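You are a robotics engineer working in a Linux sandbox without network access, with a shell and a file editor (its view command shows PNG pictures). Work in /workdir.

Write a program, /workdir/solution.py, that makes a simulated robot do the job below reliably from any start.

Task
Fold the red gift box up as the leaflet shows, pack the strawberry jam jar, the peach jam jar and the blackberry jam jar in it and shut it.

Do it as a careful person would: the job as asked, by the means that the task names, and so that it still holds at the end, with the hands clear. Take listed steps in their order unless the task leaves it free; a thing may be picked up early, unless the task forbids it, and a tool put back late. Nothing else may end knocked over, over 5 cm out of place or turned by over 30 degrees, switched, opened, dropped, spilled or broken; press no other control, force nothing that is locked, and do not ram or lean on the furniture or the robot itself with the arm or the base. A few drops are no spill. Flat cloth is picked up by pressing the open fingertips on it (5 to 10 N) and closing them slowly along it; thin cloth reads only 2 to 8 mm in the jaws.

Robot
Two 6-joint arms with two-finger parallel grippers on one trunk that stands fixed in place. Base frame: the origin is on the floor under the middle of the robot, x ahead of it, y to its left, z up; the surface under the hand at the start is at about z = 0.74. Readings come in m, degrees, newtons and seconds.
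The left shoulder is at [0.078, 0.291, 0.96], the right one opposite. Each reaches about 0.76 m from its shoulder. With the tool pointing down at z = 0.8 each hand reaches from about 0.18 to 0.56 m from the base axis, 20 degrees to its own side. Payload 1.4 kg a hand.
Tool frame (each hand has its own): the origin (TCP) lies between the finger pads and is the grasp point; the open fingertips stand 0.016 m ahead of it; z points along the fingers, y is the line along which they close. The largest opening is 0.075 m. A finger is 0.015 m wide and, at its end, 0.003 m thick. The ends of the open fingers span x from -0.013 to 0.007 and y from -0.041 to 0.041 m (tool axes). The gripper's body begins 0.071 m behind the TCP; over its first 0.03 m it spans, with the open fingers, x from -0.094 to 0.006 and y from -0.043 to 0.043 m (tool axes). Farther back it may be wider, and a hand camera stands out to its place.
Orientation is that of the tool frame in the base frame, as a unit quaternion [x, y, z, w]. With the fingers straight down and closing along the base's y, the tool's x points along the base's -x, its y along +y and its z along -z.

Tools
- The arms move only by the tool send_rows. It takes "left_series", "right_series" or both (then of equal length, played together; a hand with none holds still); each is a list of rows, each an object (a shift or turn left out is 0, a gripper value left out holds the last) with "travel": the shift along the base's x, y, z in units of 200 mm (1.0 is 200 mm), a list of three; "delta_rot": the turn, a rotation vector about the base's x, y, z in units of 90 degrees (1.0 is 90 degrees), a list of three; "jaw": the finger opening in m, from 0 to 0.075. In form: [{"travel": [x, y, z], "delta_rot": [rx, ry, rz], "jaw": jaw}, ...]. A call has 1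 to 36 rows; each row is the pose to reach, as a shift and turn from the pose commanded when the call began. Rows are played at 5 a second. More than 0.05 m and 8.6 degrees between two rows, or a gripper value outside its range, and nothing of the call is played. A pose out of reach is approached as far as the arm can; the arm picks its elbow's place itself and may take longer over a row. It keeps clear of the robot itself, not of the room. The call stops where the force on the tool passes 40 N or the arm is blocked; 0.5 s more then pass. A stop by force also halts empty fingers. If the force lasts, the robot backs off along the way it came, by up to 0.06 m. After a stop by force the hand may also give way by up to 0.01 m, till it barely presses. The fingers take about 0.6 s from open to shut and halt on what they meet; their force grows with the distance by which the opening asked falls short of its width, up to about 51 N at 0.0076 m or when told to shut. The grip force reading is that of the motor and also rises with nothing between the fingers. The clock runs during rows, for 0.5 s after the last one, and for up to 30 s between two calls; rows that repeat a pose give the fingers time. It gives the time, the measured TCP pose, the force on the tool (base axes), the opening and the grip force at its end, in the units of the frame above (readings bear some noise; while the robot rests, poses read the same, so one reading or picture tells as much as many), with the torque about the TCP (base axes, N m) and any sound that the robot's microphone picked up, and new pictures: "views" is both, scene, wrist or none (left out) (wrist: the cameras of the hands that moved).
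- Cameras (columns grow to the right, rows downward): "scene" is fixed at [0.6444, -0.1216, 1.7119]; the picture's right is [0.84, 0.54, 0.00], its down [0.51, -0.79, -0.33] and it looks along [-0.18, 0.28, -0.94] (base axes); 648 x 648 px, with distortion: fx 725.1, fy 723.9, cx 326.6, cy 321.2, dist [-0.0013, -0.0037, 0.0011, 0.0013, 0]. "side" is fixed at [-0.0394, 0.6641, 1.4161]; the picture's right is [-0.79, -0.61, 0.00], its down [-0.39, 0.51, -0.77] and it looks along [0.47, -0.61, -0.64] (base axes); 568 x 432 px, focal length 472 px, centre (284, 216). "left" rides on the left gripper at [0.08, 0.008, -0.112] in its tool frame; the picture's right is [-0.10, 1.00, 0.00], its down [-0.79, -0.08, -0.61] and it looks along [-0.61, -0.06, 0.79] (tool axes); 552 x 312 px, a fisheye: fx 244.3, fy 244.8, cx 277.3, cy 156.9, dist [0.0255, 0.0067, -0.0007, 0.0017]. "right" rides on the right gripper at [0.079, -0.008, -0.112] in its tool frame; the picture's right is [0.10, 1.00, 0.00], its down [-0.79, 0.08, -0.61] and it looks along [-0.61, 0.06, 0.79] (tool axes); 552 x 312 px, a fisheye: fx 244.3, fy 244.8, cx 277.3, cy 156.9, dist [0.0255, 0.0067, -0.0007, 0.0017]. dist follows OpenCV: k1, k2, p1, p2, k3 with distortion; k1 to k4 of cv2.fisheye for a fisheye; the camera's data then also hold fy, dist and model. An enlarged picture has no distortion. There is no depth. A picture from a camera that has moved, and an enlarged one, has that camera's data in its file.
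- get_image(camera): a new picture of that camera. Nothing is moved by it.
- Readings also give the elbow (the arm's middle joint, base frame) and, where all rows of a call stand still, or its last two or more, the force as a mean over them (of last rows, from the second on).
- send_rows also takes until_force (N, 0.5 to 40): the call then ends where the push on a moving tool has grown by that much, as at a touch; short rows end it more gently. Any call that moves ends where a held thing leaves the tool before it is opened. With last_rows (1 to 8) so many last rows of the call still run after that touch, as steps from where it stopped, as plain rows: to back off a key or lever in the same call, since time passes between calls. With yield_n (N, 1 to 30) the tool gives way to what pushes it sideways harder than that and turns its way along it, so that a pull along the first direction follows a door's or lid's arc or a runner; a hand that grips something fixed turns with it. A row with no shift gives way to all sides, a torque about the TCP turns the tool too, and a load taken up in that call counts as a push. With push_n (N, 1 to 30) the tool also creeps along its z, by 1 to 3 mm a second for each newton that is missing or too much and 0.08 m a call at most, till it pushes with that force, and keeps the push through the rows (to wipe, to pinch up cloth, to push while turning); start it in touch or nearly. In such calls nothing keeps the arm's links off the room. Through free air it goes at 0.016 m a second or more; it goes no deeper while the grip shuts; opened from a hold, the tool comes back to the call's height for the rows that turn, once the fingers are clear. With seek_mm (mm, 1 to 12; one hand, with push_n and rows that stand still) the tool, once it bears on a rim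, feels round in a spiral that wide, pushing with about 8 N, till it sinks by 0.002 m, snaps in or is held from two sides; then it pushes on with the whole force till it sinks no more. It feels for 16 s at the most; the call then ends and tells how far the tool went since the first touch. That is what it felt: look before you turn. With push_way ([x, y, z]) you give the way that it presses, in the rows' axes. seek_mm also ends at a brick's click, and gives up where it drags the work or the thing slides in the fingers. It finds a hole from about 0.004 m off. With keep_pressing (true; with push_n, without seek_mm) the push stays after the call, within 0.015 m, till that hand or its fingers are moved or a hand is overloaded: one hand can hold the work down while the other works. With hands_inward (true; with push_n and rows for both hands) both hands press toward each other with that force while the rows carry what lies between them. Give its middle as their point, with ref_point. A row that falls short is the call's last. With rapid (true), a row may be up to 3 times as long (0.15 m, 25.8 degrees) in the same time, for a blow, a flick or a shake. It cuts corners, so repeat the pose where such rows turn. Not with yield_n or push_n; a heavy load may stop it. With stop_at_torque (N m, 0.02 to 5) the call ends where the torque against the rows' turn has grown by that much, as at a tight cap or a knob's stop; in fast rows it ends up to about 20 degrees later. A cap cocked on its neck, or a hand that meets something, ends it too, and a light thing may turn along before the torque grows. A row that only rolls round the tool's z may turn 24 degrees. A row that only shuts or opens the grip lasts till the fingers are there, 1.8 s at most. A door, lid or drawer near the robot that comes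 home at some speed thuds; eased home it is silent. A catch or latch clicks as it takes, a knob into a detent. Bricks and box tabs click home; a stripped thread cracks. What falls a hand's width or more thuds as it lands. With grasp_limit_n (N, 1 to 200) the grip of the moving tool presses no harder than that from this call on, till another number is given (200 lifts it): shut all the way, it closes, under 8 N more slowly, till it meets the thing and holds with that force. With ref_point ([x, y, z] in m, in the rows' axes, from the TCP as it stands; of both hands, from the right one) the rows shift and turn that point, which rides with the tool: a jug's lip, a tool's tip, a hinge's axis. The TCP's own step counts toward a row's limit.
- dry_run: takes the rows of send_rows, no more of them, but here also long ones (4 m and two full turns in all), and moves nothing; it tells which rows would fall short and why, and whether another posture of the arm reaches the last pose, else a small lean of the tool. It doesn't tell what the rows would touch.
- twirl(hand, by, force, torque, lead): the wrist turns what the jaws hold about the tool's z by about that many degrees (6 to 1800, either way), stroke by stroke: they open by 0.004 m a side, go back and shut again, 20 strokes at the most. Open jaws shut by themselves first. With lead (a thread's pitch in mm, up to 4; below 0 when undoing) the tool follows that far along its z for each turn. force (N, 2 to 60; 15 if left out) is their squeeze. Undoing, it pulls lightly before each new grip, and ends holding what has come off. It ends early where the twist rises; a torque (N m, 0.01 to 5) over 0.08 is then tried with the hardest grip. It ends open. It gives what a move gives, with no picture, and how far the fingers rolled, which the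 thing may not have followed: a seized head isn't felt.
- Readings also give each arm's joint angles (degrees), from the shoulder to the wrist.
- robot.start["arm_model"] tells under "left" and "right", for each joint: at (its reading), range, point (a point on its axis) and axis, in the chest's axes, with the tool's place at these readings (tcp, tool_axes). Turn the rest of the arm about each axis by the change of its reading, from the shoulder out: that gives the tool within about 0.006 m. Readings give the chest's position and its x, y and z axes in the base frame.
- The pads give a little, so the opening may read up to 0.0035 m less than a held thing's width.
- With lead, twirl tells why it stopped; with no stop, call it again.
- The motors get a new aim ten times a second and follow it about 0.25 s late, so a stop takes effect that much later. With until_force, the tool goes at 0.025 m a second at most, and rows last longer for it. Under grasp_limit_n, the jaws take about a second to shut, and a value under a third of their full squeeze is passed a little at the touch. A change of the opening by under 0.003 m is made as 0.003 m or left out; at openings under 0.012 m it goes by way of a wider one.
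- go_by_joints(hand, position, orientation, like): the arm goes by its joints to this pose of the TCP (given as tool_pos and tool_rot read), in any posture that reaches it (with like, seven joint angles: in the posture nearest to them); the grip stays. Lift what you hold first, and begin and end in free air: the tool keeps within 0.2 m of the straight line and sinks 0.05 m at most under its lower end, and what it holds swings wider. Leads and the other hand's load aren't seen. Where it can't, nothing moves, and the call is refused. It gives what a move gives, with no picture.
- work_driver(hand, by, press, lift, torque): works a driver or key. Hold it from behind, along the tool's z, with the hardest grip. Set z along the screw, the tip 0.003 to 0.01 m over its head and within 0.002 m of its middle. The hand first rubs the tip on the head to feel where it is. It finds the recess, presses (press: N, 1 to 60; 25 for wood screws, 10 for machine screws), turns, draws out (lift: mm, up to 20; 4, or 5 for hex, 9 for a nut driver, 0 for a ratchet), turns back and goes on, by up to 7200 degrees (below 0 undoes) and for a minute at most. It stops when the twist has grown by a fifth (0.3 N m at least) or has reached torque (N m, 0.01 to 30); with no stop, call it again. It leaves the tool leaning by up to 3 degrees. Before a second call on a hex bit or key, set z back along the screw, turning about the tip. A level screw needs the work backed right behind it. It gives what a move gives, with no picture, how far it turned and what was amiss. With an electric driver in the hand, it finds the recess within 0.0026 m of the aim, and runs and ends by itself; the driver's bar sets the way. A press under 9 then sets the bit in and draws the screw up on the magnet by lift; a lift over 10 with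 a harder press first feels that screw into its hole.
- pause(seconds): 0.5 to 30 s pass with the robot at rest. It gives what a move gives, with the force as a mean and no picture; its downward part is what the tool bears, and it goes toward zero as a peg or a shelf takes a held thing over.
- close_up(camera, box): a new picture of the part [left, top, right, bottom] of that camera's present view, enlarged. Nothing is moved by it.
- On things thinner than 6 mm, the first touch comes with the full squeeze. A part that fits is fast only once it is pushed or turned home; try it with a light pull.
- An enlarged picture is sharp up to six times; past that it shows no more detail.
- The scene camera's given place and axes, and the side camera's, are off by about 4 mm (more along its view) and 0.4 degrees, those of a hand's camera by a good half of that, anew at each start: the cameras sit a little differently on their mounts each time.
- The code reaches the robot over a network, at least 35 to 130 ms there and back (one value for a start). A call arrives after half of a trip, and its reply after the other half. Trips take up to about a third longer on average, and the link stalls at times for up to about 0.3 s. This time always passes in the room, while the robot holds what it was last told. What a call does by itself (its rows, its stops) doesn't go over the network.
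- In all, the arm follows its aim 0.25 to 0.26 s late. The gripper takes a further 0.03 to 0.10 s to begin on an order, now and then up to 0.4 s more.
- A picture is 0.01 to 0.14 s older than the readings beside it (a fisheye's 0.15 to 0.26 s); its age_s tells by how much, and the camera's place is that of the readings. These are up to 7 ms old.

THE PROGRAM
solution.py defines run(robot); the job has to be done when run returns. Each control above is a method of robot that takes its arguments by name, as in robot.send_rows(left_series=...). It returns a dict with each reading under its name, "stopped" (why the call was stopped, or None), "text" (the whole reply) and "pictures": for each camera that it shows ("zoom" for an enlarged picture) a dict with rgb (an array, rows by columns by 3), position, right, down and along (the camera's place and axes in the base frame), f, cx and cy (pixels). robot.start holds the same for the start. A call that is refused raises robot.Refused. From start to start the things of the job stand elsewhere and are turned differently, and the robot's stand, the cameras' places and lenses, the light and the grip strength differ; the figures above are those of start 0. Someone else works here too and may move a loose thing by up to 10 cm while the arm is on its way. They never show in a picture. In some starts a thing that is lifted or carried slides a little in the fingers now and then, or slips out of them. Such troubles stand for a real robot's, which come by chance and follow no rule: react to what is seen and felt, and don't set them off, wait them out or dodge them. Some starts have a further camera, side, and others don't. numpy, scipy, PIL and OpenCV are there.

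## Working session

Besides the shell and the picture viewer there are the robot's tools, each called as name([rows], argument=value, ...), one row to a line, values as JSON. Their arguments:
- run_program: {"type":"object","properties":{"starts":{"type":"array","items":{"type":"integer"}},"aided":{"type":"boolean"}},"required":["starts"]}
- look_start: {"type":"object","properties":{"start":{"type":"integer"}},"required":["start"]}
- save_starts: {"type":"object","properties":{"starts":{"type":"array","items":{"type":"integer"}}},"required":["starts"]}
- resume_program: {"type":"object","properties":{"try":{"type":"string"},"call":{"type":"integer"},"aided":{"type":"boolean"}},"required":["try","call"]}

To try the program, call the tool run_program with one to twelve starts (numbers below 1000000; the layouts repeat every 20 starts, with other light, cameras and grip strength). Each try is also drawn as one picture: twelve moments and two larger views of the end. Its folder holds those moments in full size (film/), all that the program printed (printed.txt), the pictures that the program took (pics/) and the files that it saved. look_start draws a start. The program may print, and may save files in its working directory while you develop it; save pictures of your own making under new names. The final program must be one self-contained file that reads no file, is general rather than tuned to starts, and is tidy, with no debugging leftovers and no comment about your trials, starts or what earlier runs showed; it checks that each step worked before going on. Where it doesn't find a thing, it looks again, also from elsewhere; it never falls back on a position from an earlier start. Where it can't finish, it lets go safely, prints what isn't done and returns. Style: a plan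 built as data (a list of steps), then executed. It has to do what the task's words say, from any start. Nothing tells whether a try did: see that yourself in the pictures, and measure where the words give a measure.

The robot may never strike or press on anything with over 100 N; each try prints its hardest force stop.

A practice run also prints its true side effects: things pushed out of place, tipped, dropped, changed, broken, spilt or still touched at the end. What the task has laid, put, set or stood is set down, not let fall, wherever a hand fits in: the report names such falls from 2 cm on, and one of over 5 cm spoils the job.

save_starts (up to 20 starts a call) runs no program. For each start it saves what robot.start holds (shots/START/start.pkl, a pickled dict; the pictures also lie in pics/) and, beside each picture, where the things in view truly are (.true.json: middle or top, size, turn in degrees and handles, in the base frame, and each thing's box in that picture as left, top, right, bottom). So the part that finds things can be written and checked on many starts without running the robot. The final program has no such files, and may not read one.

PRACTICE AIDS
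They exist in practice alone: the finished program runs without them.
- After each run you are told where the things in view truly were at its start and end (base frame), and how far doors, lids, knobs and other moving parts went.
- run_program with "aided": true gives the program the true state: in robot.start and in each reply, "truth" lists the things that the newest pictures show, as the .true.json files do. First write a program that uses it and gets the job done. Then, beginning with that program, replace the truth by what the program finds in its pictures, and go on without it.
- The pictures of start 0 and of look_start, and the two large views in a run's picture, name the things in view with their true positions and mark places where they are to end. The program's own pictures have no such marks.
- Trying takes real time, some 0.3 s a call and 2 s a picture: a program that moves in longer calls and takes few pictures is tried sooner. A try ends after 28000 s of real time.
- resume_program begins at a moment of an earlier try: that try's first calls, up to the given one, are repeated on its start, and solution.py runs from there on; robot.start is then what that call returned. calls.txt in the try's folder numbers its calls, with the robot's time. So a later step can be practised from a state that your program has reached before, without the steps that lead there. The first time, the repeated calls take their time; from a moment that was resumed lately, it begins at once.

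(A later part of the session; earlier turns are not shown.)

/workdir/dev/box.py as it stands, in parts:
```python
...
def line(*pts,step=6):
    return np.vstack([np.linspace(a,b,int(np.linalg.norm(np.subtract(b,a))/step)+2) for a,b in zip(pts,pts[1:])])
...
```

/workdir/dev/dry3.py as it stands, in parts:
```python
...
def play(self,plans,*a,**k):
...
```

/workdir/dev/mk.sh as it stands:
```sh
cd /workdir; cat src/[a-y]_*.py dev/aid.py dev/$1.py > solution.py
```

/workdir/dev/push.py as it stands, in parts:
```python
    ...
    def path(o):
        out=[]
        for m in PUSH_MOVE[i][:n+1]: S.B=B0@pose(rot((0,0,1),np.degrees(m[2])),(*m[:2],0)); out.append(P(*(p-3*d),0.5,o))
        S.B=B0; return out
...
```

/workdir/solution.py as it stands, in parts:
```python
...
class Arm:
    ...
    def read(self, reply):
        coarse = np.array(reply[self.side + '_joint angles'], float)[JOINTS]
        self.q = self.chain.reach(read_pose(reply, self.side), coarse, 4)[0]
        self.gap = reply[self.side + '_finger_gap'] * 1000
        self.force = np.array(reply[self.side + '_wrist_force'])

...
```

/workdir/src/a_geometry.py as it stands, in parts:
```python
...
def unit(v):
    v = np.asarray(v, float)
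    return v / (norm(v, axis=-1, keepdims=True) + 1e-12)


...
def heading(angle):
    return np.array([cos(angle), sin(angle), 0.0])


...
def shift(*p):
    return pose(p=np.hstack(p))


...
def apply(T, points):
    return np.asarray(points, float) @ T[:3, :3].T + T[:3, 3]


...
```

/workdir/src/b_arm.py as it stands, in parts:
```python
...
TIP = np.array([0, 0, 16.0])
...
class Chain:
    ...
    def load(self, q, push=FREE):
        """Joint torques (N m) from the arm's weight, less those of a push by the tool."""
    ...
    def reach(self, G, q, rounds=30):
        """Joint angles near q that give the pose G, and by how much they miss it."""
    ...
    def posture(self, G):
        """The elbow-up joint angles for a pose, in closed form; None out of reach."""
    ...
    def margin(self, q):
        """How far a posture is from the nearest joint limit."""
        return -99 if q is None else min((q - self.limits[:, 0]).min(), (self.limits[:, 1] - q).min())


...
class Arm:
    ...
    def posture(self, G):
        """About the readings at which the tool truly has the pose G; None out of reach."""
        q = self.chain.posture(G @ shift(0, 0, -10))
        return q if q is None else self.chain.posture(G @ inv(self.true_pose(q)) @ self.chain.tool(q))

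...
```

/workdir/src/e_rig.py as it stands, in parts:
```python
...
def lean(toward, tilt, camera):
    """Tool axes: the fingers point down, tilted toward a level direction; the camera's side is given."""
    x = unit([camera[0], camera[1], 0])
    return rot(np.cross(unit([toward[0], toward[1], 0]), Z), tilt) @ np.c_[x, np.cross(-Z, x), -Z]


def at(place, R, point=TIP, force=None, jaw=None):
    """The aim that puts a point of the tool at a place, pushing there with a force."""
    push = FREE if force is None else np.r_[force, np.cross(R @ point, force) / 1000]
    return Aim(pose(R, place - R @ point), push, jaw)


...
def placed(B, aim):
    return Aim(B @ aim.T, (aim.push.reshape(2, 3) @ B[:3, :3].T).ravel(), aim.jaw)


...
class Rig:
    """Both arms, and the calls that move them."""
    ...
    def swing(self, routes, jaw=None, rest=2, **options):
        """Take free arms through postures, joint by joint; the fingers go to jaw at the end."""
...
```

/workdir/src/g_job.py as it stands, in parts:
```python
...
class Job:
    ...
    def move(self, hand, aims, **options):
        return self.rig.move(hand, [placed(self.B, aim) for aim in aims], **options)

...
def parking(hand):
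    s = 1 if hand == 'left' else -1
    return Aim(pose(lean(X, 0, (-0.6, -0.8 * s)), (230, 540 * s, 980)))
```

```bash
cd /workdir; cut -c1-170 runs/069_start10/log.txt | sed -n '1,200p' | awk '/## 3/{f=1} f' 
```

```text
## 3 turn the blank [349. 135. -94.]
42 86s turn_blank/travel l(144,68,40) e(4,1,0) g0.0
45 88s _run_module_as_main/turn_blank l(138,58,0) e(-4,-8,-4) g0.0
46 88s turn_blank/settle l(144,68,4) e(1,4,1) g0.0
47 90s turn_blank/settle l(146,71,6) e(4,4,2) g0.0
48 90s turn_blank/settle l(142,63,0) e(-2,-2,-4) g0.0
49 92s turn_blank/settle l(141,62,0) e(-1,-5,-3) g0.0
50 93s _run_module_as_main/turn_blank l(140,61,0) e(-1,-5,-0) g0.0
51 96s _run_module_as_main/turn_blank l(133,64,0) e(4,-6,-0) g0.0 box -52,-4,3,0,0
52 98s _run_module_as_main/turn_blank l(136,69,50) e(1,-1,0) g0.0 box -53,-4,3,1,0
53 102s turn_blank/travel l(-219,-25,41) e(2,-3,1) g0.0
56 104s _run_module_as_main/turn_blank l(-221,-27,4) e(2,-5,-0) g0.0
57 105s turn_blank/settle l(-223,-26,2) e(1,-4,-2) g0.0
58 106s turn_blank/settle l(-225,-20,3) e(-1,2,-0) g0.0
59 107s turn_blank/settle l(-224,-23,3) e(1,0,-0) g0.0
60 108s turn_blank/settle l(-224,-22,3) e(-0,-1,-1) g0.0
61 110s _run_module_as_main/turn_blank l(-224,-21,0) e(-1,1,-0) g0.0
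62 112s _run_module_as_main/turn_blank l(-214,-26,1) e(-1,2,1) g0.0 box 35,6,6,0,0
63 114s _run_module_as_main/turn_blank l(-222,-20,50) e(-3,8,-0) g0.0 box 36,6,6,1,0
65 118s turn_blank/travel l(145,65,37) e(4,-2,-3) g0.0
68 120s _run_module_as_main/turn_blank l(140,57,0) e(-2,-9,-4) g0.0
69 121s turn_blank/settle l(143,67,1) e(-0,3,-2) g0.0
70 122s turn_blank/settle l(143,67,2) e(1,1,-2) g0.0
71 123s turn_blank/settle l(142,65,2) e(0,-1,-1) g0.0
72 124s turn_blank/settle l(141,64,5) e(-1,-2,2) g0.0
73 125s _run_module_as_main/turn_blank l(142,65,4) e(1,-0,3) g0.0
74 132s _run_module_as_main/turn_blank l(36,76,3) e(1,1,2) g0.0 box -74,-4,6,0,0
75 133s _run_module_as_main/turn_blank l(42,83,51) e(2,8,1) g0.0 box -74,-4,6,0,0
77 136s turn_blank/travel l(144,63,37) e(4,-4,-3) g0.0
80 137s _run_module_as_main/turn_blank l(138,55,2) e(-3,-11,-2) g0.0 topR=1
81 138s turn_blank/settle l(141,54,2) e(-2,-6,-2) g0.0 box 1,2,1,1,0
82 139s turn_blank/settle l(142,65,2) e(0,5,-1) g0.0 box 2,2,1,1,0
83 140s turn_blank/settle l(140,62,3) e(0,0,0) g0.0 box 2,2,1,1,0
84 141s turn_blank/settle l(141,62,4) e(0,-0,0) g0.0 box 2,2,1,1,0
85 143s _run_module_as_main/turn_blank l(140,62,-0) e(-0,-0,-1) g0.0 box 2,2,1,1,0
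86 149s _run_module_as_main/turn_blank l(132,67,1) e(2,3,0) g0.0 box -160,-17,13,1,0
87 151s _run_module_as_main/turn_blank l(138,71,49) e(2,7,-1) g0.0 box -160,-17,13,0,0
89 154s turn_blank/travel l(-140,63,37) e(-0,-3,-3) g0.0
92 156s _run_module_as_main/turn_blank l(-140,58,-0) e(2,-8,-4) g0.0
93 157s turn_blank/settle l(-143,68,0) e(-1,3,-3) g0.0
94 158s turn_blank/settle l(-143,69,5) e(-1,3,1) g0.0
95 159s turn_blank/settle l(-143,68,5) e(-1,2,1) g0.0
96 160s turn_blank/settle l(-143,67,5) e(-1,1,1) g0.0
97 161s _run_module_as_main/turn_blank l(-142,65,0) e(-0,-1,-0) g0.0
98 164s _run_module_as_main/turn_blank l(-133,65,1) e(-1,-1,1) g0.0 box 27,-0,-2,1,0
99 165s _run_module_as_main/turn_blank l(-138,70,51) e(-1,4,1) g0.0 box 27,-0,-2,1,0
101 169s turn_blank/travel l(-105,193,37) e(1,1,-3) g0.0
104 171s _run_module_as_main/turn_blank l(-104,185,-0) e(0,-7,-4) g0.0
105 172s turn_blank/settle l(-104,185,-0) e(-0,-6,-3) g0.0
106 173s turn_blank/settle l(-104,194,4) e(-0,3,1) g0.0
107 174s turn_blank/settle l(-104,194,4) e(-0,2,-0) g0.0
108 175s turn_blank/settle l(-104,192,3) e(0,-0,-1) g0.0
109 176s _run_module_as_main/turn_blank l(-103,190,-0) e(1,-2,-1) g0.0
110 179s _run_module_as_main/turn_blank l(-99,184,2) e(2,1,1) g0.0 box 13,-22,4,1,0
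111 180s _run_module_as_main/turn_blank l(-101,194,54) e(2,7,4) g0.0 box 13,-22,4,1,0
113 184s turn_blank/travel l(185,-58,37) e(0,-5,-3) g0.0
116 186s _run_module_as_main/turn_blank l(184,-59,2) e(-1,-5,-2) g0.0
117 187s turn_blank/settle l(187,-57,3) e(2,-1,0) g0.0
118 188s turn_blank/settle l(186,-56,4) e(-0,0,1) g0.0
119 189s turn_blank/settle l(187,-54,5) e(1,1,1) g0.0
120 190s turn_blank/settle l(185,-55,3) e(-1,0,-1) g0.0
121 191s _run_module_as_main/turn_blank l(185,-54,1) e(-0,0,1) g0.0
122 198s _run_module_as_main/turn_blank l(199,-42,-0) e(1,3,-1) g0.0 topR=0 box -6,65,32,1,0
123 199s _run_module_as_main/turn_blank l(205,-43,51) e(6,6,1) g0.0 box -6,65,32,1,0
125 203s turn_blank/travel l(76,-117,39) e(-5,-1,-1) g0.0
128 204s _run_module_as_main/turn_blank l(76,-118,1) e(-6,-2,-3) g0.0
129 206s turn_blank/settle l(79,-118,2) e(-3,-1,-1) g0.0
130 207s turn_blank/settle l(81,-117,3) e(-1,-0,-0) g0.0
131 208s turn_blank/settle l(84,-116,4) e(2,0,1) g0.0
132 209s turn_blank/settle l(84,-116,4) e(2,1,1) g0.0
133 210s _run_module_as_main/turn_blank l(84,-116,1) e(1,0,0) g0.0
134 212s _run_module_as_main/turn_blank l(85,-107,1) e(1,1,0) g0.0 box -1,10,3,1,0
135 213s _run_module_as_main/turn_blank l(91,-109,51) e(8,4,1) g0.0 box -1,10,3,1,0
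137 217s turn_blank/travel l(-110,192,43) e(-7,1,3) g0.0
140 219s _run_module_as_main/turn_blank l(-111,187,1) e(-7,-4,-3) g0.0
141 220s turn_blank/settle l(-106,193,3) e(0,0,-1) g0.0
142 221s _run_module_as_main/turn_blank l(-104,194,2) e(0,3,1) g0.0
143 228s _run_module_as_main/turn_blank l(-115,179,-0) e(-3,-0,-1) g0.0 box 102,-115,23,1,0
144 229s _run_module_as_main/turn_blank l(-113,184,46) e(3,0,-4) g0.0 box 103,-114,23,1,0
MARK  146 231.0
## 4 lift the front wall [388. 227.  -6.]
147 234s approach/travel l(-27,-77,58) e(-2,-2,-1) g68.0
150 236s _run_module_as_main/lift_flap l(-28,-77,6) e(-3,-1,-0) g68.0
151 237s lift_flap/settle l(-26,-77,5) e(0,0,-1) g68.0
152 238s lift_flap/settle l(-25,-77,5) e(0,-0,-1) g68.0
153 239s lift_flap/settle l(-26,-77,4) e(-1,0,-1) g68.0
154 240s lift_flap/settle l(-26,-77,4) e(-1,0,-1) g68.0
155 243s _run_module_as_main/lift_flap l(-29,-76,2) e(-4,-0,-0) g67.7
156 249s _run_module_as_main/lift_flap l(-28,-75,2) e(-4,-2,-0) g60.1 box -1,-3,-0,1,0
157 251s _run_module_as_main/lift_flap l(-28,-75,2) e(-4,-2,-0) g58.1 box -1,-3,-0,1,0
158 256s _run_module_as_main/lift_flap l(-28,-63,27) e(-3,1,-2) g54.1 front=56 box 0,-2,-0,0,0
   !! {'stopped': 'stopped in row 6 (left hand): the held thing left the tool; the commanded pose is now the measured one', 'stopped in row 6 (left hand)': 'the held thin
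160 260s _run_module_as_main/lift_flap l(-25,-64,32) e(0,-0,-0) g24.4 front=26 box 0,-2,-0,1,0
160 260s _run_module_as_main/lift_flap l(-25,-64,32) e(0,-0,-0) g24.4 box 0,-2,-0,1,0
161 261s _run_module_as_main/lift_flap l(-24,-65,36) e(1,-2,4) g74.6 box 0,-2,-0,1,0
162 264s _run_module_as_main/lift_flap l(-22,-91,100) e(3,-4,1) g74.6 box 0,-2,-0,1,0
MARK  163 264.7
## 5 fold the front wall up [388. 227.  -6.]
164 269s approach/travel l(17,-112,60) e(-1,-0,-2) g20.5 box 0,-2,-0,1,0
167 271s raise_front/take l(19,-106,32) e(-3,1,-4) g20.5
168 272s take/settle l(22,-106,35) e(1,-0,0) g20.5
169 274s raise_front/take l(32,-78,13) e(-5,2,-2) g20.5
170 275s raise_front/take l(36,-75,22) e(-2,1,-3) g12.2 outerR=-1 box -1,2,-0,4,2
171 277s take/pinch l(36,-72,24) e(-2,3,-1) g2.6 front=38 outerR=1 box -1,1,-0,3,1
173 287s _run_module_as_main/raise_front l(35,-21,22) e(-3,2,0) g3.0 front=142 frontearR=-9 backearR=1 frontearL=-9 box -1,6,-0,1,0
174 291s _run_module_as_main/raise_front l(35,-51,36) e(-0,-2,-1) g2.6 front=82 frontearR=-1 back=1 frontearL=-1 box 1,-2,-0,2,1
175 295s raise_front/carry l(35,-52,35) e(-4,3,-3) g2.6 front=81 box -2,4,0,2,1
176 296s raise_front/let_go l(35,-51,34) e(-1,3,-1) g2.6 box -2,5,0,1,1
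177 298s raise_front/let_go l(34,-52,34) e(-1,3,-1) g27.7 front=76 box -2,5,0,1,0
178 299s raise_front/let_go l(14,-56,85) e(1,3,-0) g27.7 box -2,5,0,1,0
MARK  179 300.0
## 6 lift the tuck flap [385. 190. -24.]
180 304s approach/travel l(2,211,52) e(-9,-5,-6) g61.7 box -2,5,0,1,0
183 306s _run_module_as_main/lift_flap l(3,215,5) e(-5,-6,-1) g61.7
184 307s lift_flap/settle l(8,223,5) e(1,2,-1) g61.7
185 308s lift_flap/settle l(11,226,8) e(4,3,3) g61.7
186 309s lift_flap/settle l(10,225,8) e(3,2,2) g61.7
187 310s lift_flap/settle l(6,222,4) e(-2,-1,-2) g61.7
188 313s _run_module_as_main/lift_flap l(5,221,3) e(-3,0,0) g61.4
189 319s _run_module_as_main/lift_flap l(4,219,2) e(-3,2,-0) g54.1 back=0 box 1,4,0,1,0
190 321s _run_module_as_main/lift_flap l(4,220,2) e(-3,2,-0) g52.1 box 1,4,0,1,0
191 326s _run_module_as_main/lift_flap l(6,209,25) e(-2,0,-2) g48.2 tuck=57 box -0,3,0,1,0
   !! {'stopped': 'stopped in row 6 (left hand): the held thing left the tool; the commanded pose is now the measured one', 'stopped in row 6 (left hand)': 'the held thin
193 330s _run_module_as_main/lift_flap l(3,209,28) e(-5,-1,-2) g12.5 tuck=27 box 0,2,0,1,0
193 330s _run_module_as_main/lift_flap l(3,209,28) e(-5,-1,-2) g12.5 box 0,2,0,1,0
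194 333s _run_module_as_main/lift_flap l(3,213,35) e(-5,3,6) g74.9 box 0,2,0,1,0
195 335s _run_module_as_main/lift_flap l(10,242,101) e(3,7,2) g74.9 box 0,2,0,1,0
MARK  196 336.1
## 7 fold the back wall up [385. 195. -24.]
197 348s approach/travel r(82,8,73) e(1,4,-2) g0.0 box 0,2,0,1,0
200 350s _run_module_as_main/raise_back r(79,5,6) e(-1,-2,-4) g0.0 front=69
   !! {'stopped': 'stopped in row 9 (right hand): the arm was blocked (hand on something outside); the commanded pose is now the measured one', 'stops so far': 1, 'stoppe
201 353s _run_module_as_main/raise_back r(80,7,3) e(0,0,0) g0.0
TROUBLE stopped in row 9 (right hand): the arm was blocked (hand on something outside); the commanded pose is now the measured one raise_back/move/move/play/play
```

```bash
cd /workdir; for s in 17 7; do cut -c1-170 runs/069_start$s/log.txt | awk '/## 4/{f=1} f'; done; cut -c1-170 runs/069_start16/log.txt | awk '/## 3/{f=1} f'
```

```text
## 4 lift the front wall [340. 234.  -2.]
150 259s approach/travel l(-31,-78,56) e(-7,-2,-2) g68.6
153 261s _run_module_as_main/lift_flap l(-30,-78,4) e(-5,-2,-2) g68.6
154 262s lift_flap/settle l(-27,-76,4) e(-1,1,-2) g68.6
155 263s lift_flap/settle l(-26,-77,4) e(-1,-1,-1) g68.6
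156 264s lift_flap/settle l(-21,-78,6) e(4,-1,1) g68.6
157 265s lift_flap/settle l(-23,-77,7) e(1,-2,1) g68.6
158 268s _run_module_as_main/lift_flap l(-26,-77,3) e(-1,-1,1) g68.0
159 274s _run_module_as_main/lift_flap l(-28,-76,2) e(-1,-2,0) g55.9 box 1,-2,1,0,0
160 276s _run_module_as_main/lift_flap l(-28,-76,2) e(-1,-2,0) g55.9 box 1,-2,1,0,0
161 281s _run_module_as_main/lift_flap l(-27,-48,5) e(1,12,-24) g0.0 front=3 box 2,-6,1,1,0
162 283s _run_module_as_main/lift_flap l(-25,-58,28) e(4,3,-3) g0.0 box 2,-5,1,1,0
163 285s _run_module_as_main/lift_flap l(-24,-62,36) e(4,-0,5) g74.8 box 2,-5,1,1,0
164 287s _run_module_as_main/lift_flap l(-23,-88,101) e(5,-4,2) g74.8 box 2,-5,1,1,0
TROUBLE the edge of the front flap slipped off the finger lift_flap/expect
## 4 lift the front wall [372. 214.  -7.]
112 210s approach/travel l(-27,-76,57) e(-2,-1,-1) g68.3
115 212s _run_module_as_main/lift_flap l(-28,-76,5) e(-3,0,-1) g68.3
116 213s lift_flap/settle l(-25,-78,6) e(0,-1,-0) g68.3
117 214s lift_flap/settle l(-25,-78,6) e(1,-1,1) g68.3
118 215s lift_flap/settle l(-28,-76,5) e(-3,1,-1) g68.3
119 216s lift_flap/settle l(-27,-77,5) e(-1,-0,-1) g68.3
120 218s _run_module_as_main/lift_flap l(-25,-77,2) e(0,-2,0) g68.0
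121 225s _run_module_as_main/lift_flap l(-25,-74,2) e(0,-1,0) g59.2 box 0,-3,-0,0,0
122 226s _run_module_as_main/lift_flap l(-25,-74,2) e(0,-1,0) g59.2 box 0,-3,-0,0,0
123 231s _run_module_as_main/lift_flap l(-25,-50,5) e(1,11,-24) g0.0 front=4 box 1,-4,-0,1,0
124 233s _run_module_as_main/lift_flap l(-27,-58,28) e(-1,2,-4) g0.0 box 1,-4,-0,1,0
125 235s _run_module_as_main/lift_flap l(-26,-62,36) e(0,-1,4) g75.0 box 1,-4,-0,1,0
126 237s _run_module_as_main/lift_flap l(-24,-89,100) e(3,-3,1) g75.0 box 1,-4,-0,1,0
TROUBLE the edge of the front flap slipped off the finger lift_flap/expect
## 3 turn the blank [472. 194. -76.]
42 92s turn_blank/travel l(143,-69,37) e(3,-4,-4) g0.0
45 94s _run_module_as_main/turn_blank l(137,-76,0) e(-5,-10,-4) g0.0
46 95s turn_blank/settle l(143,-67,0) e(0,2,-3) g0.0
47 96s turn_blank/settle l(145,-64,3) e(4,2,0) g0.0
48 96s turn_blank/settle l(143,-65,3) e(-1,3,0) g0.0
49 98s turn_blank/settle l(142,-66,4) e(0,-0,-0) g0.0
50 99s _run_module_as_main/turn_blank l(142,-67,2) e(0,-1,1) g0.0
51 101s _run_module_as_main/turn_blank l(133,-70,2) e(1,-3,1) g0.0 box -20,3,-6,1,0
52 103s _run_module_as_main/turn_blank l(141,-64,55) e(4,3,5) g0.0 box -20,3,-6,1,0
53 108s turn_blank/travel l(-186,51,37) e(-3,-3,-3) g0.0
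56 110s _run_module_as_main/turn_blank l(-186,46,1) e(-1,-9,-3) g0.0
57 111s turn_blank/settle l(-186,58,4) e(2,5,1) g0.0
58 112s turn_blank/settle l(-186,58,2) e(-1,4,-2) g0.0
59 113s turn_blank/settle l(-186,54,0) e(1,-0,-3) g0.0
60 114s turn_blank/settle l(-186,51,1) e(-1,-4,-3) g0.0
61 115s _run_module_as_main/turn_blank l(-187,50,0) e(-2,-4,-0) g0.0
62 121s _run_module_as_main/turn_blank l(-194,45,1) e(-4,-4,0) g0.0 box 50,-44,38,1,0
63 123s _run_module_as_main/turn_blank l(-188,55,50) e(2,1,-0) g0.0 box 50,-44,38,1,0
65 127s turn_blank/travel l(147,-67,43) e(6,-3,3) g0.0
68 129s _run_module_as_main/turn_blank l(129,-71,3) e(-12,-5,-1) g0.0
69 130s turn_blank/settle l(130,-71,3) e(-10,-2,-1) g0.0
70 131s turn_blank/settle l(142,-67,3) e(3,1,0) g0.0 box 2,-1,0,1,0
71 132s turn_blank/settle l(143,-66,4) e(3,-1,1) g0.0 box 2,-1,0,1,0
72 133s turn_blank/settle l(143,-66,4) e(3,1,0) g0.0 box 2,-1,0,1,0
73 134s _run_module_as_main/turn_blank l(140,-67,-0) e(1,-1,-1) g0.0 box 2,-1,0,1,0
74 137s _run_module_as_main/turn_blank l(132,-74,-0) e(-1,0,-1) g0.0 box -32,10,-8,1,0
75 138s _run_module_as_main/turn_blank l(141,-73,50) e(2,2,0) g0.0 box -32,10,-8,1,0
77 144s turn_blank/travel l(-104,191,36) e(-2,-0,-4) g0.0
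80 146s _run_module_as_main/turn_blank l(-109,184,1) e(-5,-7,-3) g0.0
81 147s turn_blank/settle l(-104,192,1) e(2,0,-2) g0.0
82 148s turn_blank/settle l(-102,196,3) e(2,4,0) g0.0
83 149s turn_blank/settle l(-105,192,2) e(-1,-0,-1) g0.0
84 150s turn_blank/settle l(-106,190,3) e(0,-3,-1) g0.0
85 151s _run_module_as_main/turn_blank l(-106,188,1) e(-2,-3,0) g0.0
86 156s _run_module_as_main/turn_blank l(-104,183,1) e(-3,-2,1) g0.0 box 70,-93,19,1,0
87 158s _run_module_as_main/turn_blank l(-102,189,51) e(1,-1,1) g0.0 box 71,-93,19,1,0
89 162s turn_blank/travel l(94,209,47) e(7,1,6) g0.0
92 164s _run_module_as_main/turn_blank l(76,203,3) e(-11,-4,-1) g0.0
93 165s turn_blank/settle l(78,203,3) e(-4,0,-1) g0.0 box 1,3,-1,1,0
94 166s turn_blank/settle l(77,202,3) e(-4,-3,-0) g0.0 box 2,4,-1,1,0
95 167s turn_blank/settle l(81,206,2) e(4,3,-2) g0.0 box 3,4,-2,1,0
96 168s turn_blank/settle l(79,205,-0) e(2,-0,-3) g0.0 box 3,4,-2,1,0
97 169s _run_module_as_main/turn_blank l(78,205,0) e(2,-1,-1) g0.0 box 3,4,-2,1,0
98 171s _run_module_as_main/turn_blank l(77,207,-0) e(5,-1,-1) g0.0 box -5,0,5,1,0
99 172s _run_module_as_main/turn_blank l(84,208,48) e(7,-0,-2) g0.0 box -5,0,5,1,0
101 178s turn_blank/travel l(56,-118,40) e(0,-3,-1) g0.0
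104 180s _run_module_as_main/turn_blank l(45,-114,0) e(-10,2,-4) g0.0
105 180s turn_blank/settle l(46,-114,-0) e(-8,5,-3) g0.0
106 181s turn_blank/settle l(54,-117,1) e(0,-1,-2) g0.0
107 182s turn_blank/settle l(54,-117,2) e(-0,-0,-2) g0.0
108 183s turn_blank/settle l(57,-118,5) e(2,-1,2) g0.0
109 184s _run_module_as_main/turn_blank l(55,-118,3) e(0,-2,1) g0.0
110 191s _run_module_as_main/turn_blank l(73,-108,0) e(-5,-19,-0) g0.0 box -19,113,19,1,0
TROUBLE out of the left arm's reach turn_blank/move/move/solve
```

```bash
cd /workdir; grep -n "def Q" -A32 dev/prim.py | cut -c1-220; ls runs/069_start7 | head -30; head -5 runs/069_start7/calls.txt | cut -c1-300
```

```text
6:def Q(h,xy,out,cam,gap,roll,panel,squeeze=10,press=15,w=3,l0=-3.2,pics=False,psi=0):
7-    """finger 1's pad at xy; finger 2 toward out"""
8-    a=c.arm[h]; o=lambda ln:rot(np.cross((*out,0),(0,0,1)),ln)@lean(-np.array(cam),psi,cam); inn=-np.array(out); Fz=(0,0,-press)
9-    fpt=lambda o,d,gap:np.array([0.006*(psi>0),np.sign(o[:,1]@[d[0],d[1],0])*gap/2,0.016]); pt=fpt(o(0),inn,gap)
10-    z=lambda n:0
11-    c.travel(h,P(*xy,70,o(l0),pt=pt),{h:gap},grasp_limit_n=200)
12-    c.move({h:[P(*xy,8,o(l0),pt=pt)]},jaw={h:gap},v=0.02); c.servo(h)
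13-    G=P(*xy,4,o(l0),pt=pt)
14-    c.move({h:[G,(G,P(*xy,4,o(l0),Fz,pt*[1,l0>-1,1])[1])]},v=0.002); rep('press',pt=pt)
15-    c.move({h:[(a.aim,a.W)]},jaw={h:0},settle=4,grasp_limit_n=7)
16-    c.move({h:[(a.aim,a.W)]},jaw={h:0},settle=2,grasp_limit_n=squeeze)
17-    pt=fpt(o(0),inn,c.last[h+'_finger_gap']); rep('squeeze',pt=pt)
18-    if c.last[h+'_finger_gap']<0.04: roll=(0,); print('Q MISSED')
19-    xy=apply(inv(S.B)@a.T,pt)[:2]*1e3; z('sq')
20-    for r in roll:
21-        g=c.last[h+'_finger_gap']
22-        c.move({h:[P(*xy,4+2*np.sin(np.radians(r)),o(r),Fz,pt)]},w=w); rep(f"roll{r} S{c.last[h+'_grasp_force']}",pt=pt); z(f'r{r}')
23-        if c.last[h+'_finger_gap']<g-0.008: break
24-    pt=fpt(o(0),inn,0.075)
25-    c.move({h:[P(*xy,8,o(r),pt=pt)]},jaw={h:0.075},settle=4,v=0.003); pass
26-    return o,pt,xy
27-def hold(h,xy,toward,tilt,cam,gap=0.05,press=15,via=80):
28-    o=lean(toward,tilt,cam); z=4+6*abs(o[2,0])+3*abs(o[2,1])
29-    c.travel(h,P(*xy,via,o),{h:gap}); c.move({h:[P(*xy,z+4,o)]}); c.move({h:[P(*xy,z,o),P(*xy,z,o,(0,0,-press))]},v=0.003)
30-def on(panel,xyz,ang):
31-    T=frames({**S.ang,**ang})[panel]; return apply(T,np.array(xyz)/1000)*1e3,T[:3,2]
32-def face(panel,ang):
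33-    """hinge point, direction along the panel (away from hinge), inner normal: box frame, mm"""
34-    _,p,ax,_=PANELS[panel]; T=frames({**S.ang,**ang})[panel]
35-    return apply(T,np.array([*p,1.5])/1000)*1e3,T[:3,:3]@np.cross((0,0,1),(*ax,0)),T[:3,2]
36-def hook(e,u,n,o,lap):
37-    """fingertip place that bears on a panel with edge e; o tool axes"""
38-    d=-o[:,2]; k=np.cross(u,n); d=unit(d-k*(d@k))
calls.txt
film
film.png
log.txt
look004.pkl
look022.pkl
look023.pkl
look044.pkl
look055.pkl
look064.pkl
look067.pkl
look076.pkl
look079.pkl
look088.pkl
look091.pkl
look100.pkl
look103.pkl
look110.pkl
look114.pkl
p128_trouble_scene.png
pics
printed.txt
solution.py
1 4.2 s send_rows
2 4.3 s get_image
3 4.8 s close_up
4 5.0 s close_up
5 11.6 s send_rows
```

```bash
cd /workdir; cat > dev/x3.py <<'E'
def run(robot):
    rig=Rig(robot); rng=np.random.default_rng(1); D=[]
    rig.swing({h:[a.chain.posture(parking(h).T)] for h,a in rig.arms.items()},0)
    def rec(h,kind,q0):
        a=rig.arms[h]; qc=a.chain.reach(a.row.command,a.row.q)[0]
        D.append(dict(h=h,kind=kind,q0=q0,qt=a.row.q,qc=qc,q=a.q,way=a.row.way,load=a.chain.load(a.q),err=apply(a.now,TIP)-apply(a.aim,TIP)))
    for h,s in (('left',1),('right',-1)):
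        a=rig.arms[h]; n=0
        while n<(12 if s>0 else 6):
            p=np.array([rng.uniform(300,470),s*rng.uniform(120,400),rng.uniform(850,870)])
            A=at(p,lean(heading(rng.uniform(-180,180)),rng.choice([0,0,25,45]),heading(180+rng.uniform(-70,70))))
            moves=[np.array([0,0,-40.]),40*heading(rng.uniform(0,360)),np.array([0,0,40.]),np.array([0,0,-40.]),8*unit(rng.normal(size=3))]
            aims=[placed(shift(m),A) for m in np.cumsum([np.zeros(3)]+moves,0)]
            if min(a.chain.margin(a.posture(x.T)) for x in aims)<6: continue
            n+=1; q0=a.q; rig.swing({h:[a.posture(A.T)]}); rec(h,'swing',q0)
            for k,x in enumerate(aims[1:]):
                sp=[20,12,20,6,3][k]; q0=a.q; rig.move(h,[x],speed=sp); rec(h,'m%d'%k,q0)
                if k==0: q0=a.q; rig.play({h:[a.row]*3}); rec(h,'wait',q0)
        rig.swing({h:[a.chain.posture(parking(h).T)]})
    pickle.dump(D,open('sysid.pkl','wb'))
E
sh dev/mk.sh x3
```

```text
(no output)
```

run_program(starts=[16,2], aided=true)

```text
start 16: the program crashed; ended at 5 s after 1 calls; force stops 0; side effects: none; picture: runs/070_start16/film.png
truly, at the start (base frame, m): red gift box middle [0.472, 0.194, 0.741], turned -76.0 degrees; strawberry jam jar middle [0.463, -0.161, 0.761], turned -98.0 degrees; red gift box inside top [0.476, 0.195, 0.743], turned -76.0 degrees; peach jam jar middle [0.538, -0.172, 0.761], turned -98.0 degrees; blackberry jam jar middle [0.612, -0.182, 0.761], turned -98.0 degrees; red gift box front wall middle [0.399, 0.176, 0.741], turned to 0.0 degrees (shut 90.0, open 0.0); red gift box left front ear middle [0.375, 0.28, 0.741], turned to -0.0 degrees (shut 90.0, open 0.0); red gift box right front ear middle [0.426,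 0.072, 0.741], turned to -0.0 degrees (shut 90.0, open 0.0); red gift box left outer wall middle [0.444, 0.31, 0.741], turned to -0.0 degrees (shut 90.0, open 0.0); red gift box right outer wall middle [0.501, 0.077, 0.741], turned to -0.0 degrees (shut 90.0, open 0.0); red gift box left wall top middle [0.436, 0.342, 0.741], turned to -0.0 degrees (shut 90.0, open 0.0); red gift box back wall middle [0.546, 0.212, 0.741], turned to -0.0 degrees (shut 90.0, open 0.0); red gift box right wall top middle [0.509, 0.046, 0.741], turned to -0.0 degrees (shut 90.0, open 0.0); red gift box left inner wall middle [0.428, 0.372, 0.741], turned to -0.0 degrees (shut 90.0, open 0.0); red gift box left back ear middle [0.518, 0.316, 0.741], turned to 0.0 degrees (shut 90.0, open 0.0); red gift box right inner wall middle [0.516, 0.015, 0.741], turned to -0.0 degrees (shut 90.0, open 0.0)
truly, at the end (base frame, m): red gift box middle [0.472, 0.194, 0.741], turned -76.0 degrees; strawberry jam jar middle [0.463, -0.161, 0.761], turned -98.0 degrees; red gift box inside top [0.476, 0.195, 0.743], turned -76.0 degrees; peach jam jar middle [0.538, -0.172, 0.761], turned -98.0 degrees; blackberry jam jar middle [0.612, -0.182, 0.761], turned -98.0 degrees; red gift box left inner wall middle [0.428, 0.372, 0.741], turned to -0.0 degrees (shut 90.0, open 0.0); red gift box left wall top middle [0.436, 0.342, 0.741], turned to -0.0 degrees (shut 90.0, open 0.0); red gift box left front ear middle [0.375, 0.28, 0.741], turned to -0.0 degrees (shut 90.0, open 0.0); red gift box left outer wall middle [0.444, 0.31, 0.741], turned to -0.0 degrees (shut 90.0, open 0.0); red gift box left back ear middle [0.518, 0.316, 0.741], turned to 0.0 degrees (shut 90.0, open 0.0)
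truly, parts that move: red gift box front wall turns from 90 (shut) to 0 (open) degrees: 0 at the start, 0 to 0 on the way, 0 at the end; red gift box left front ear turns from 90 (shut) to 0 (open) degrees: -0 at the start, -0 to -0 on the way, -0 at the end; red gift box right front ear turns from 90 (shut) to 0 (open) degrees: -0 at the start, -0 to -0 on the way, -0 at the end; red gift box left outer wall turns from 90 (shut) to 0 (open) degrees: -0 at the start, -0 to -0 on the way, -0 at the end; red gift box right outer wall turns from 90 (shut) to 0 (open) degrees: -0 at the start, -0 to -0 on the way, -0 at the end; red gift box left wall top turns from 90 (shut) to 0 (open) degrees: -0 at the start, -0 to -0 on the way, -0 at the end; red gift box back wall turns from 90 (shut) to 0 (open) degrees: -0 at the start, -0 to -0 on the way, -0 at the end; red gift box right wall top turns from 90 (shut) to 0 (open) degrees: -0 at the start, -0 to -0 on the way, -0 at the end
Traceback (most recent call last):
  File "solution.py", line 1686, in run
    rig.swing({h:[a.chain.posture(parking(h).T)] for h,a in rig.arms.items()},0)
    ~~~~~~~~~^^^^^^^^^^^^^^^^^^^^^^^^^^^^^^^^^^^^^^^^^^^^^^^^^^^^^^^^^^^^^^^^^^^
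  File "solution.py", line 631, in swing
    return self.play({hand: rows + rows[-1:] * (count - len(rows)) for hand, rows in plans.items()}, **options)
           ~~~~~~~~~^^^^^^^^^^^^^^^^^^^^^^^^^^^^^^^^^^^^^^^^^^^^^^^^^^^^^^^^^^^^^^^^^^^^^^^^^^^^^^^^^^^^^^^^^^^
  File "solution.py", line 1642, in play
    finally: self.robot.report(list(plans))
             ~~~~~~~~~~~~~~~~~^^^^^^^^^^^^^
TypeError: Robot.__getattr__.<locals>.call() takes 0 positional arguments but 1 was given

start 2: the program crashed; ended at 6 s after 1 calls; force stops 0; side effects: none; picture: runs/070_start2/film.png
truly, at the start (base frame, m): red gift box middle [0.44, 0.172, 0.741], turned -67.0 degrees; strawberry jam jar middle [0.418, -0.182, 0.761], turned -86.0 degrees; red gift box inside top [0.444, 0.174, 0.743], turned -67.0 degrees; peach jam jar middle [0.493, -0.178, 0.761], turned -86.0 degrees; blackberry jam jar middle [0.568, -0.173, 0.761], turned -86.0 degrees; red gift box front wall middle [0.371, 0.143, 0.741], turned to 0.0 degrees (shut 90.0, open 0.0); red gift box left front ear middle [0.33, 0.243, 0.741], turned to -0.0 degrees (shut 90.0, open 0.0); red gift box right front ear middle [0.414, 0.045, 0.741], turned to -0.0 degrees (shut 90.0, open 0.0); red gift box left outer wall middle [0.393, 0.283, 0.741], turned to -0.0 degrees (shut 90.0, open 0.0); red gift box right outer wall middle [0.487, 0.062, 0.741], turned to -0.0 degrees (shut 90.0, open 0.0); red gift box left wall top middle [0.381, 0.313, 0.741], turned to -0.0 degrees (shut 90.0, open 0.0); red gift box right wall top middle [0.5, 0.032, 0.741], turned to -0.0 degrees (shut 90.0, open 0.0); red gift box back wall middle [0.51, 0.202, 0.741], turned to -0.0 degrees (shut 90.0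, open 0.0); red gift box left inner wall middle [0.368, 0.342, 0.741], turned to -0.0 degrees (shut 90.0, open 0.0); red gift box left back ear middle [0.466, 0.3, 0.741], turned to 0.0 degrees (shut 90.0, open 0.0); red gift box right inner wall middle [0.512, 0.003, 0.741], turned to -0.0 degrees (shut 90.0, open 0.0)
truly, at the end (base frame, m): red gift box middle [0.44, 0.172, 0.741], turned -67.0 degrees; strawberry jam jar middle [0.418, -0.182, 0.761], turned -86.0 degrees; red gift box inside top [0.444, 0.174, 0.743], turned -67.0 degrees; peach jam jar middle [0.493, -0.178, 0.761], turned -86.0 degrees; blackberry jam jar middle [0.568, -0.173, 0.761], turned -86.0 degrees; red gift box left inner wall middle [0.368, 0.342, 0.741], turned to -0.0 degrees (shut 90.0, open 0.0); red gift box left wall top middle [0.381, 0.313, 0.741], turned to -0.0 degrees (shut 90.0, open 0.0); red gift box left outer wall middle [0.393, 0.283, 0.741], turned to -0.0 degrees (shut 90.0, open 0.0); red gift box left front ear middle [0.33, 0.243, 0.741], turned to -0.0 degrees (shut 90.0, open 0.0); red gift box left back ear middle [0.466, 0.3, 0.741], turned to 0.0 degrees (shut 90.0, open 0.0)
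truly, parts that move: red gift box front wall turns from 90 (shut) to 0 (open) degrees: 0 at the start, 0 to 0 on the way, 0 at the end; red gift box left front ear turns from 90 (shut) to 0 (open) degrees: -0 at the start, -0 to -0 on the way, -0 at the end; red gift box right front ear turns from 90 (shut) to 0 (open) degrees: -0 at the start, -0 to -0 on the way, -0 at the end; red gift box left outer wall turns from 90 (shut) to 0 (open) degrees: -0 at the start, -0 to -0 on the way, -0 at the end; red gift box right outer wall turns from 90 (shut) to 0 (open) degrees: -0 at the start, -0 to -0 on the way, -0 at the end; red gift box left wall top turns from 90 (shut) to 0 (open) degrees: -0 at the start, -0 to -0 on the way, -0 at the end; red gift box right wall top turns from 90 (shut) to 0 (open) degrees: -0 at the start, -0 to -0 on the way, -0 at the end; red gift box back wall turns from 90 (shut) to 0 (open) degrees: -0 at the start, -0 to -0 on the way, -0 at the end
Traceback (most recent call last):
  File "solution.py", line 1686, in run
    rig.swing({h:[a.chain.posture(parking(h).T)] for h,a in rig.arms.items()},0)
    ~~~~~~~~~^^^^^^^^^^^^^^^^^^^^^^^^^^^^^^^^^^^^^^^^^^^^^^^^^^^^^^^^^^^^^^^^^^^
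  File "solution.py", line 631, in swing
    return self.play({hand: rows + rows[-1:] * (count - len(rows)) for hand, rows in plans.items()}, **options)
           ~~~~~~~~~^^^^^^^^^^^^^^^^^^^^^^^^^^^^^^^^^^^^^^^^^^^^^^^^^^^^^^^^^^^^^^^^^^^^^^^^^^^^^^^^^^^^^^^^^^^
  File "solution.py", line 1642, in play
    finally: self.robot.report(list(plans))
             ~~~~~~~~~~~~~~~~~^^^^^^^^^^^^^
TypeError: Robot.__getattr__.<locals>.call() takes 0 positional arguments but 1 was given
```

```bash
cd /workdir; sed -i 's/^    rig=Rig(robot); rng/    Rig.play=_play; rig=Rig(robot); rng/' dev/x3.py; sh dev/mk.sh x3; cd /tmp; python3 - <<'E'
exec(open('/workdir/solution.py').read())
st=pickle.load(open('/workdir/shots/16/start.pkl','rb'))
class Rb:
    start=st; t=0
    def send_rows(s,**k): s.t+=0.6+0.2*len(k.get('left_series') or k['right_series']); return dict(st,stopped=None)
r=Rb(); run(r); print(r.t)
E
```

```text
246.60000000000008
```

run_program(starts=[16,2], aided=true)

```text
start 16: the program ran to its end; ended at 244 s after 129 calls; force stops 0; side effects: none; picture: runs/071_start16/film.png
truly, at the start (base frame, m): red gift box middle [0.472, 0.194, 0.741], turned -76.0 degrees; strawberry jam jar middle [0.463, -0.161, 0.761], turned -98.0 degrees; red gift box inside top [0.476, 0.195, 0.743], turned -76.0 degrees; peach jam jar middle [0.538, -0.172, 0.761], turned -98.0 degrees; blackberry jam jar middle [0.612, -0.182, 0.761], turned -98.0 degrees; red gift box front wall middle [0.399, 0.176, 0.741], turned to 0.0 degrees (shut 90.0, open 0.0); red gift box left front ear middle [0.375, 0.28, 0.741], turned to -0.0 degrees (shut 90.0, open 0.0); red gift box right front ear middle [0.426, 0.072, 0.741], turned to -0.0 degrees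 (shut 90.0, open 0.0); red gift box left outer wall middle [0.444, 0.31, 0.741], turned to -0.0 degrees (shut 90.0, open 0.0); red gift box right outer wall middle [0.501, 0.077, 0.741], turned to -0.0 degrees (shut 90.0, open 0.0); red gift box left wall top middle [0.436, 0.342, 0.741], turned to -0.0 degrees (shut 90.0, open 0.0); red gift box back wall middle [0.546, 0.212, 0.741], turned to -0.0 degrees (shut 90.0, open 0.0); red gift box right wall top middle [0.509, 0.046, 0.741], turned to -0.0 degrees (shut 90.0, open 0.0); red gift box left inner wall middle [0.428, 0.372, 0.741], turned to -0.0 degrees (shut 90.0, open 0.0); red gift box left back ear middle [0.518, 0.316, 0.741], turned to 0.0 degrees (shut 90.0, open 0.0); red gift box right inner wall middle [0.516, 0.015, 0.741], turned to -0.0 degrees (shut 90.0, open 0.0)
truly, at the end (base frame, m): red gift box middle [0.472, 0.194, 0.741], turned -76.0 degrees; strawberry jam jar middle [0.463, -0.161, 0.761], turned -98.0 degrees; red gift box inside top [0.476, 0.195, 0.743], turned -76.0 degrees; peach jam jar middle [0.538, -0.172, 0.761], turned -98.0 degrees; blackberry jam jar middle [0.612, -0.182, 0.761], turned -98.0 degrees; red gift box left inner wall middle [0.428, 0.372, 0.741], turned to -0.0 degrees (shut 90.0, open 0.0); red gift box left wall top middle [0.436, 0.342, 0.741], turned to -0.0 degrees (shut 90.0, open 0.0); red gift box left front ear middle [0.375, 0.28, 0.741], turned to -0.0 degrees (shut 90.0, open 0.0); red gift box left outer wall middle [0.444, 0.31, 0.741], turned to -0.0 degrees (shut 90.0, open 0.0)
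truly, parts that move: red gift box front wall turns from 90 (shut) to 0 (open) degrees: 0 at the start, 0 to 0 on the way, 0 at the end; red gift box left front ear turns from 90 (shut) to 0 (open) degrees: -0 at the start, -0 to -0 on the way, -0 at the end; red gift box right front ear turns from 90 (shut) to 0 (open) degrees: -0 at the start, -0 to -0 on the way, -0 at the end; red gift box left outer wall turns from 90 (shut) to 0 (open) degrees: -0 at the start, -0 to -0 on the way, -0 at the end; red gift box right outer wall turns from 90 (shut) to 0 (open) degrees: -0 at the start, -0 to -0 on the way, -0 at the end; red gift box left wall top turns from 90 (shut) to 0 (open) degrees: -0 at the start, -0 to -0 on the way, -0 at the end; red gift box back wall turns from 90 (shut) to 0 (open) degrees: -0 at the start, -0 to -0 on the way, -0 at the end; red gift box right wall top turns from 90 (shut) to 0 (open) degrees: -0 at the start, -0 to -0 on the way, -0 at the end

start 2: the program ran to its end; ended at 244 s after 129 calls; force stops 0; side effects: none; picture: runs/071_start2/film.png
truly, at the start (base frame, m): red gift box middle [0.44, 0.172, 0.741], turned -67.0 degrees; strawberry jam jar middle [0.418, -0.182, 0.761], turned -86.0 degrees; red gift box inside top [0.444, 0.174, 0.743], turned -67.0 degrees; peach jam jar middle [0.493, -0.178, 0.761], turned -86.0 degrees; blackberry jam jar middle [0.568, -0.173, 0.761], turned -86.0 degrees; red gift box front wall middle [0.371, 0.143, 0.741], turned to 0.0 degrees (shut 90.0, open 0.0); red gift box left front ear middle [0.33, 0.243, 0.741], turned to -0.0 degrees (shut 90.0, open 0.0); red gift box right front ear middle [0.414, 0.045, 0.741], turned to -0.0 degrees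 (shut 90.0, open 0.0); red gift box left outer wall middle [0.393, 0.283, 0.741], turned to -0.0 degrees (shut 90.0, open 0.0); red gift box right outer wall middle [0.487, 0.062, 0.741], turned to -0.0 degrees (shut 90.0, open 0.0); red gift box left wall top middle [0.381, 0.313, 0.741], turned to -0.0 degrees (shut 90.0, open 0.0); red gift box right wall top middle [0.5, 0.032, 0.741], turned to -0.0 degrees (shut 90.0, open 0.0); red gift box back wall middle [0.51, 0.202, 0.741], turned to -0.0 degrees (shut 90.0, open 0.0); red gift box left inner wall middle [0.368, 0.342, 0.741], turned to -0.0 degrees (shut 90.0, open 0.0); red gift box left back ear middle [0.466, 0.3, 0.741], turned to 0.0 degrees (shut 90.0, open 0.0); red gift box right inner wall middle [0.512, 0.003, 0.741], turned to -0.0 degrees (shut 90.0, open 0.0)
truly, at the end (base frame, m): red gift box middle [0.44, 0.172, 0.741], turned -67.0 degrees; strawberry jam jar middle [0.418, -0.182, 0.761], turned -86.0 degrees; red gift box inside top [0.444, 0.174, 0.743], turned -67.0 degrees; peach jam jar middle [0.493, -0.178, 0.761], turned -86.0 degrees; blackberry jam jar middle [0.568, -0.173, 0.761], turned -86.0 degrees; red gift box left inner wall middle [0.368, 0.342, 0.741], turned to -0.0 degrees (shut 90.0, open 0.0); red gift box left wall top middle [0.381, 0.313, 0.741], turned to -0.0 degrees (shut 90.0, open 0.0); red gift box left outer wall middle [0.393, 0.283, 0.741], turned to -0.0 degrees (shut 90.0, open 0.0); red gift box left front ear middle [0.33, 0.243, 0.741], turned to -0.0 degrees (shut 90.0, open 0.0); red gift box left back ear middle [0.466, 0.3, 0.741], turned to 0.0 degrees (shut 90.0, open 0.0)
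truly, parts that move: red gift box front wall turns from 90 (shut) to 0 (open) degrees: 0 at the start, 0 to 0 on the way, 0 at the end; red gift box left front ear turns from 90 (shut) to 0 (open) degrees: -0 at the start, -0 to -0 on the way, -0 at the end; red gift box right front ear turns from 90 (shut) to 0 (open) degrees: -0 at the start, -0 to -0 on the way, -0 at the end; red gift box left outer wall turns from 90 (shut) to 0 (open) degrees: -0 at the start, -0 to -0 on the way, -0 at the end; red gift box right outer wall turns from 90 (shut) to 0 (open) degrees: -0 at the start, -0 to -0 on the way, -0 at the end; red gift box left wall top turns from 90 (shut) to 0 (open) degrees: -0 at the start, -0 to -0 on the way, -0 at the end; red gift box right wall top turns from 90 (shut) to 0 (open) degrees: -0 at the start, -0 to -0 on the way, -0 at the end; red gift box back wall turns from 90 (shut) to 0 (open) degrees: -0 at the start, -0 to -0 on the way, -0 at the end
```

```bash
cd /workdir; cat > /tmp/an.py <<'E'
import pickle,numpy as np
np.set_printoptions(precision=2,suppress=True,linewidth=200)
import sys; sys.path.insert(0,'/workdir')
from PIL import Image,ImageDraw
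im=Image.new('RGB',(1500,900),'white'); dr=ImageDraw.Draw(im)
col=dict(swing='black',m0='red',m1='green',m2='blue',m3='orange',m4='magenta')
for si,s in enumerate((16,2)):
    D=pickle.load(open(f'/workdir/runs/071_start{s}/sysid.pkl','rb'))
    for k in ('swing','m0','wait','m1','m2','m3','m4'):
        E=np.array([d['err'] for d in D if d['kind']==k]); print(s,k,'mean',E.mean(0),'rms',np.sqrt((E**2).mean(0)), 'joint rms',np.sqrt(np.mean([(d['q']-d['qt'])**2 for d in D if d['kind']==k],0)))
    print('creep',np.abs([d['q']-d['q0'] for d in D if d['kind']=='wait']).mean(0))
    for j in range(6):
        x0=j%3*500; y0=j//3*450; L=[1,12,8,3,2,1][j]
        dr.line([x0+20,y0+225,x0+480,y0+225],'gray'); dr.line([x0+250,y0+10,x0+250,y0+440],'gray'); dr.text((x0+20,y0+10),f'j{j} x: signed load*way (+-{L}); y: cmd-read (+-3)','black')
        for v in (-2,-1,1,2): dr.line([x0+245,y0+225-v*70,x0+255,y0+225-v*70],'gray')
        for d in D:
            if d['kind']=='wait' or abs(d['q'][j]-d['q0'][j])<0.5: continue
            x=x0+250+d['load'][j]/L*230; y=y0+225-(d['qc'][j]-d['q'][j])*70
            (dr.ellipse if si==0 else dr.rectangle)([x-3,y-3,x+3,y+3],outline=col[d['kind']],fill=col[d['kind']] if d['h']=='left' else None)
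im.save('/tmp/m.png')
E
python3 /tmp/an.py
```

```text
16 swing mean [-0.94  0.12 -1.8 ] rms [1.77 1.61 2.41] joint rms [0.26 0.22 0.52 0.51 0.19 0.23]
16 m0 mean [-3.68  0.41 -2.95] rms [3.87 1.3  3.29] joint rms [0.22 0.4  0.52 0.26 0.14 0.19]
16 wait mean [-3.62  0.39 -3.09] rms [3.81 1.28 3.41] joint rms [0.22 0.41 0.55 0.25 0.14 0.2 ]
16 m1 mean [-1.73  0.44 -1.97] rms [2.32 1.09 2.27] joint rms [0.11 0.22 0.49 0.35 0.13 0.14]
16 m2 mean [ 1.29 -0.08  0.75] rms [1.89 0.75 1.93] joint rms [0.11 0.31 0.33 0.36 0.14 0.15]
16 m3 mean [-2.4   0.23 -1.84] rms [2.59 0.97 2.01] joint rms [0.12 0.28 0.32 0.31 0.13 0.23]
16 m4 mean [-1.84  0.4  -1.8 ] rms [2.21 0.69 1.9 ] joint rms [0.11 0.2  0.4  0.28 0.12 0.19]
creep [0.01 0.03 0.03 0.05 0.01 0.02]
2 swing mean [-0.68  0.12 -1.17] rms [1.85 1.11 1.56] joint rms [0.16 0.28 0.41 0.36 0.16 0.24]
2 m0 mean [-3.2   0.53 -2.38] rms [3.41 1.38 2.66] joint rms [0.14 0.39 0.49 0.4  0.16 0.25]
2 wait mean [-3.12  0.5  -2.49] rms [3.32 1.3  2.77] joint rms [0.14 0.39 0.47 0.38 0.16 0.24]
2 m1 mean [-1.34  0.54 -1.54] rms [1.74 1.15 1.7 ] joint rms [0.13 0.28 0.4  0.32 0.18 0.2 ]
2 m2 mean [1.53 0.13 1.12] rms [2.05 0.9  2.05] joint rms [0.18 0.32 0.39 0.35 0.21 0.33]
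2 m3 mean [-2.43  0.18 -1.35] rms [2.59 1.15 1.45] joint rms [0.12 0.21 0.45 0.24 0.19 0.31]
2 m4 mean [-1.53  0.14 -1.22] rms [1.99 0.72 1.36] joint rms [0.12 0.17 0.3  0.23 0.21 0.19]
creep [0.01 0.04 0.04 0.05 0.   0.02]
```

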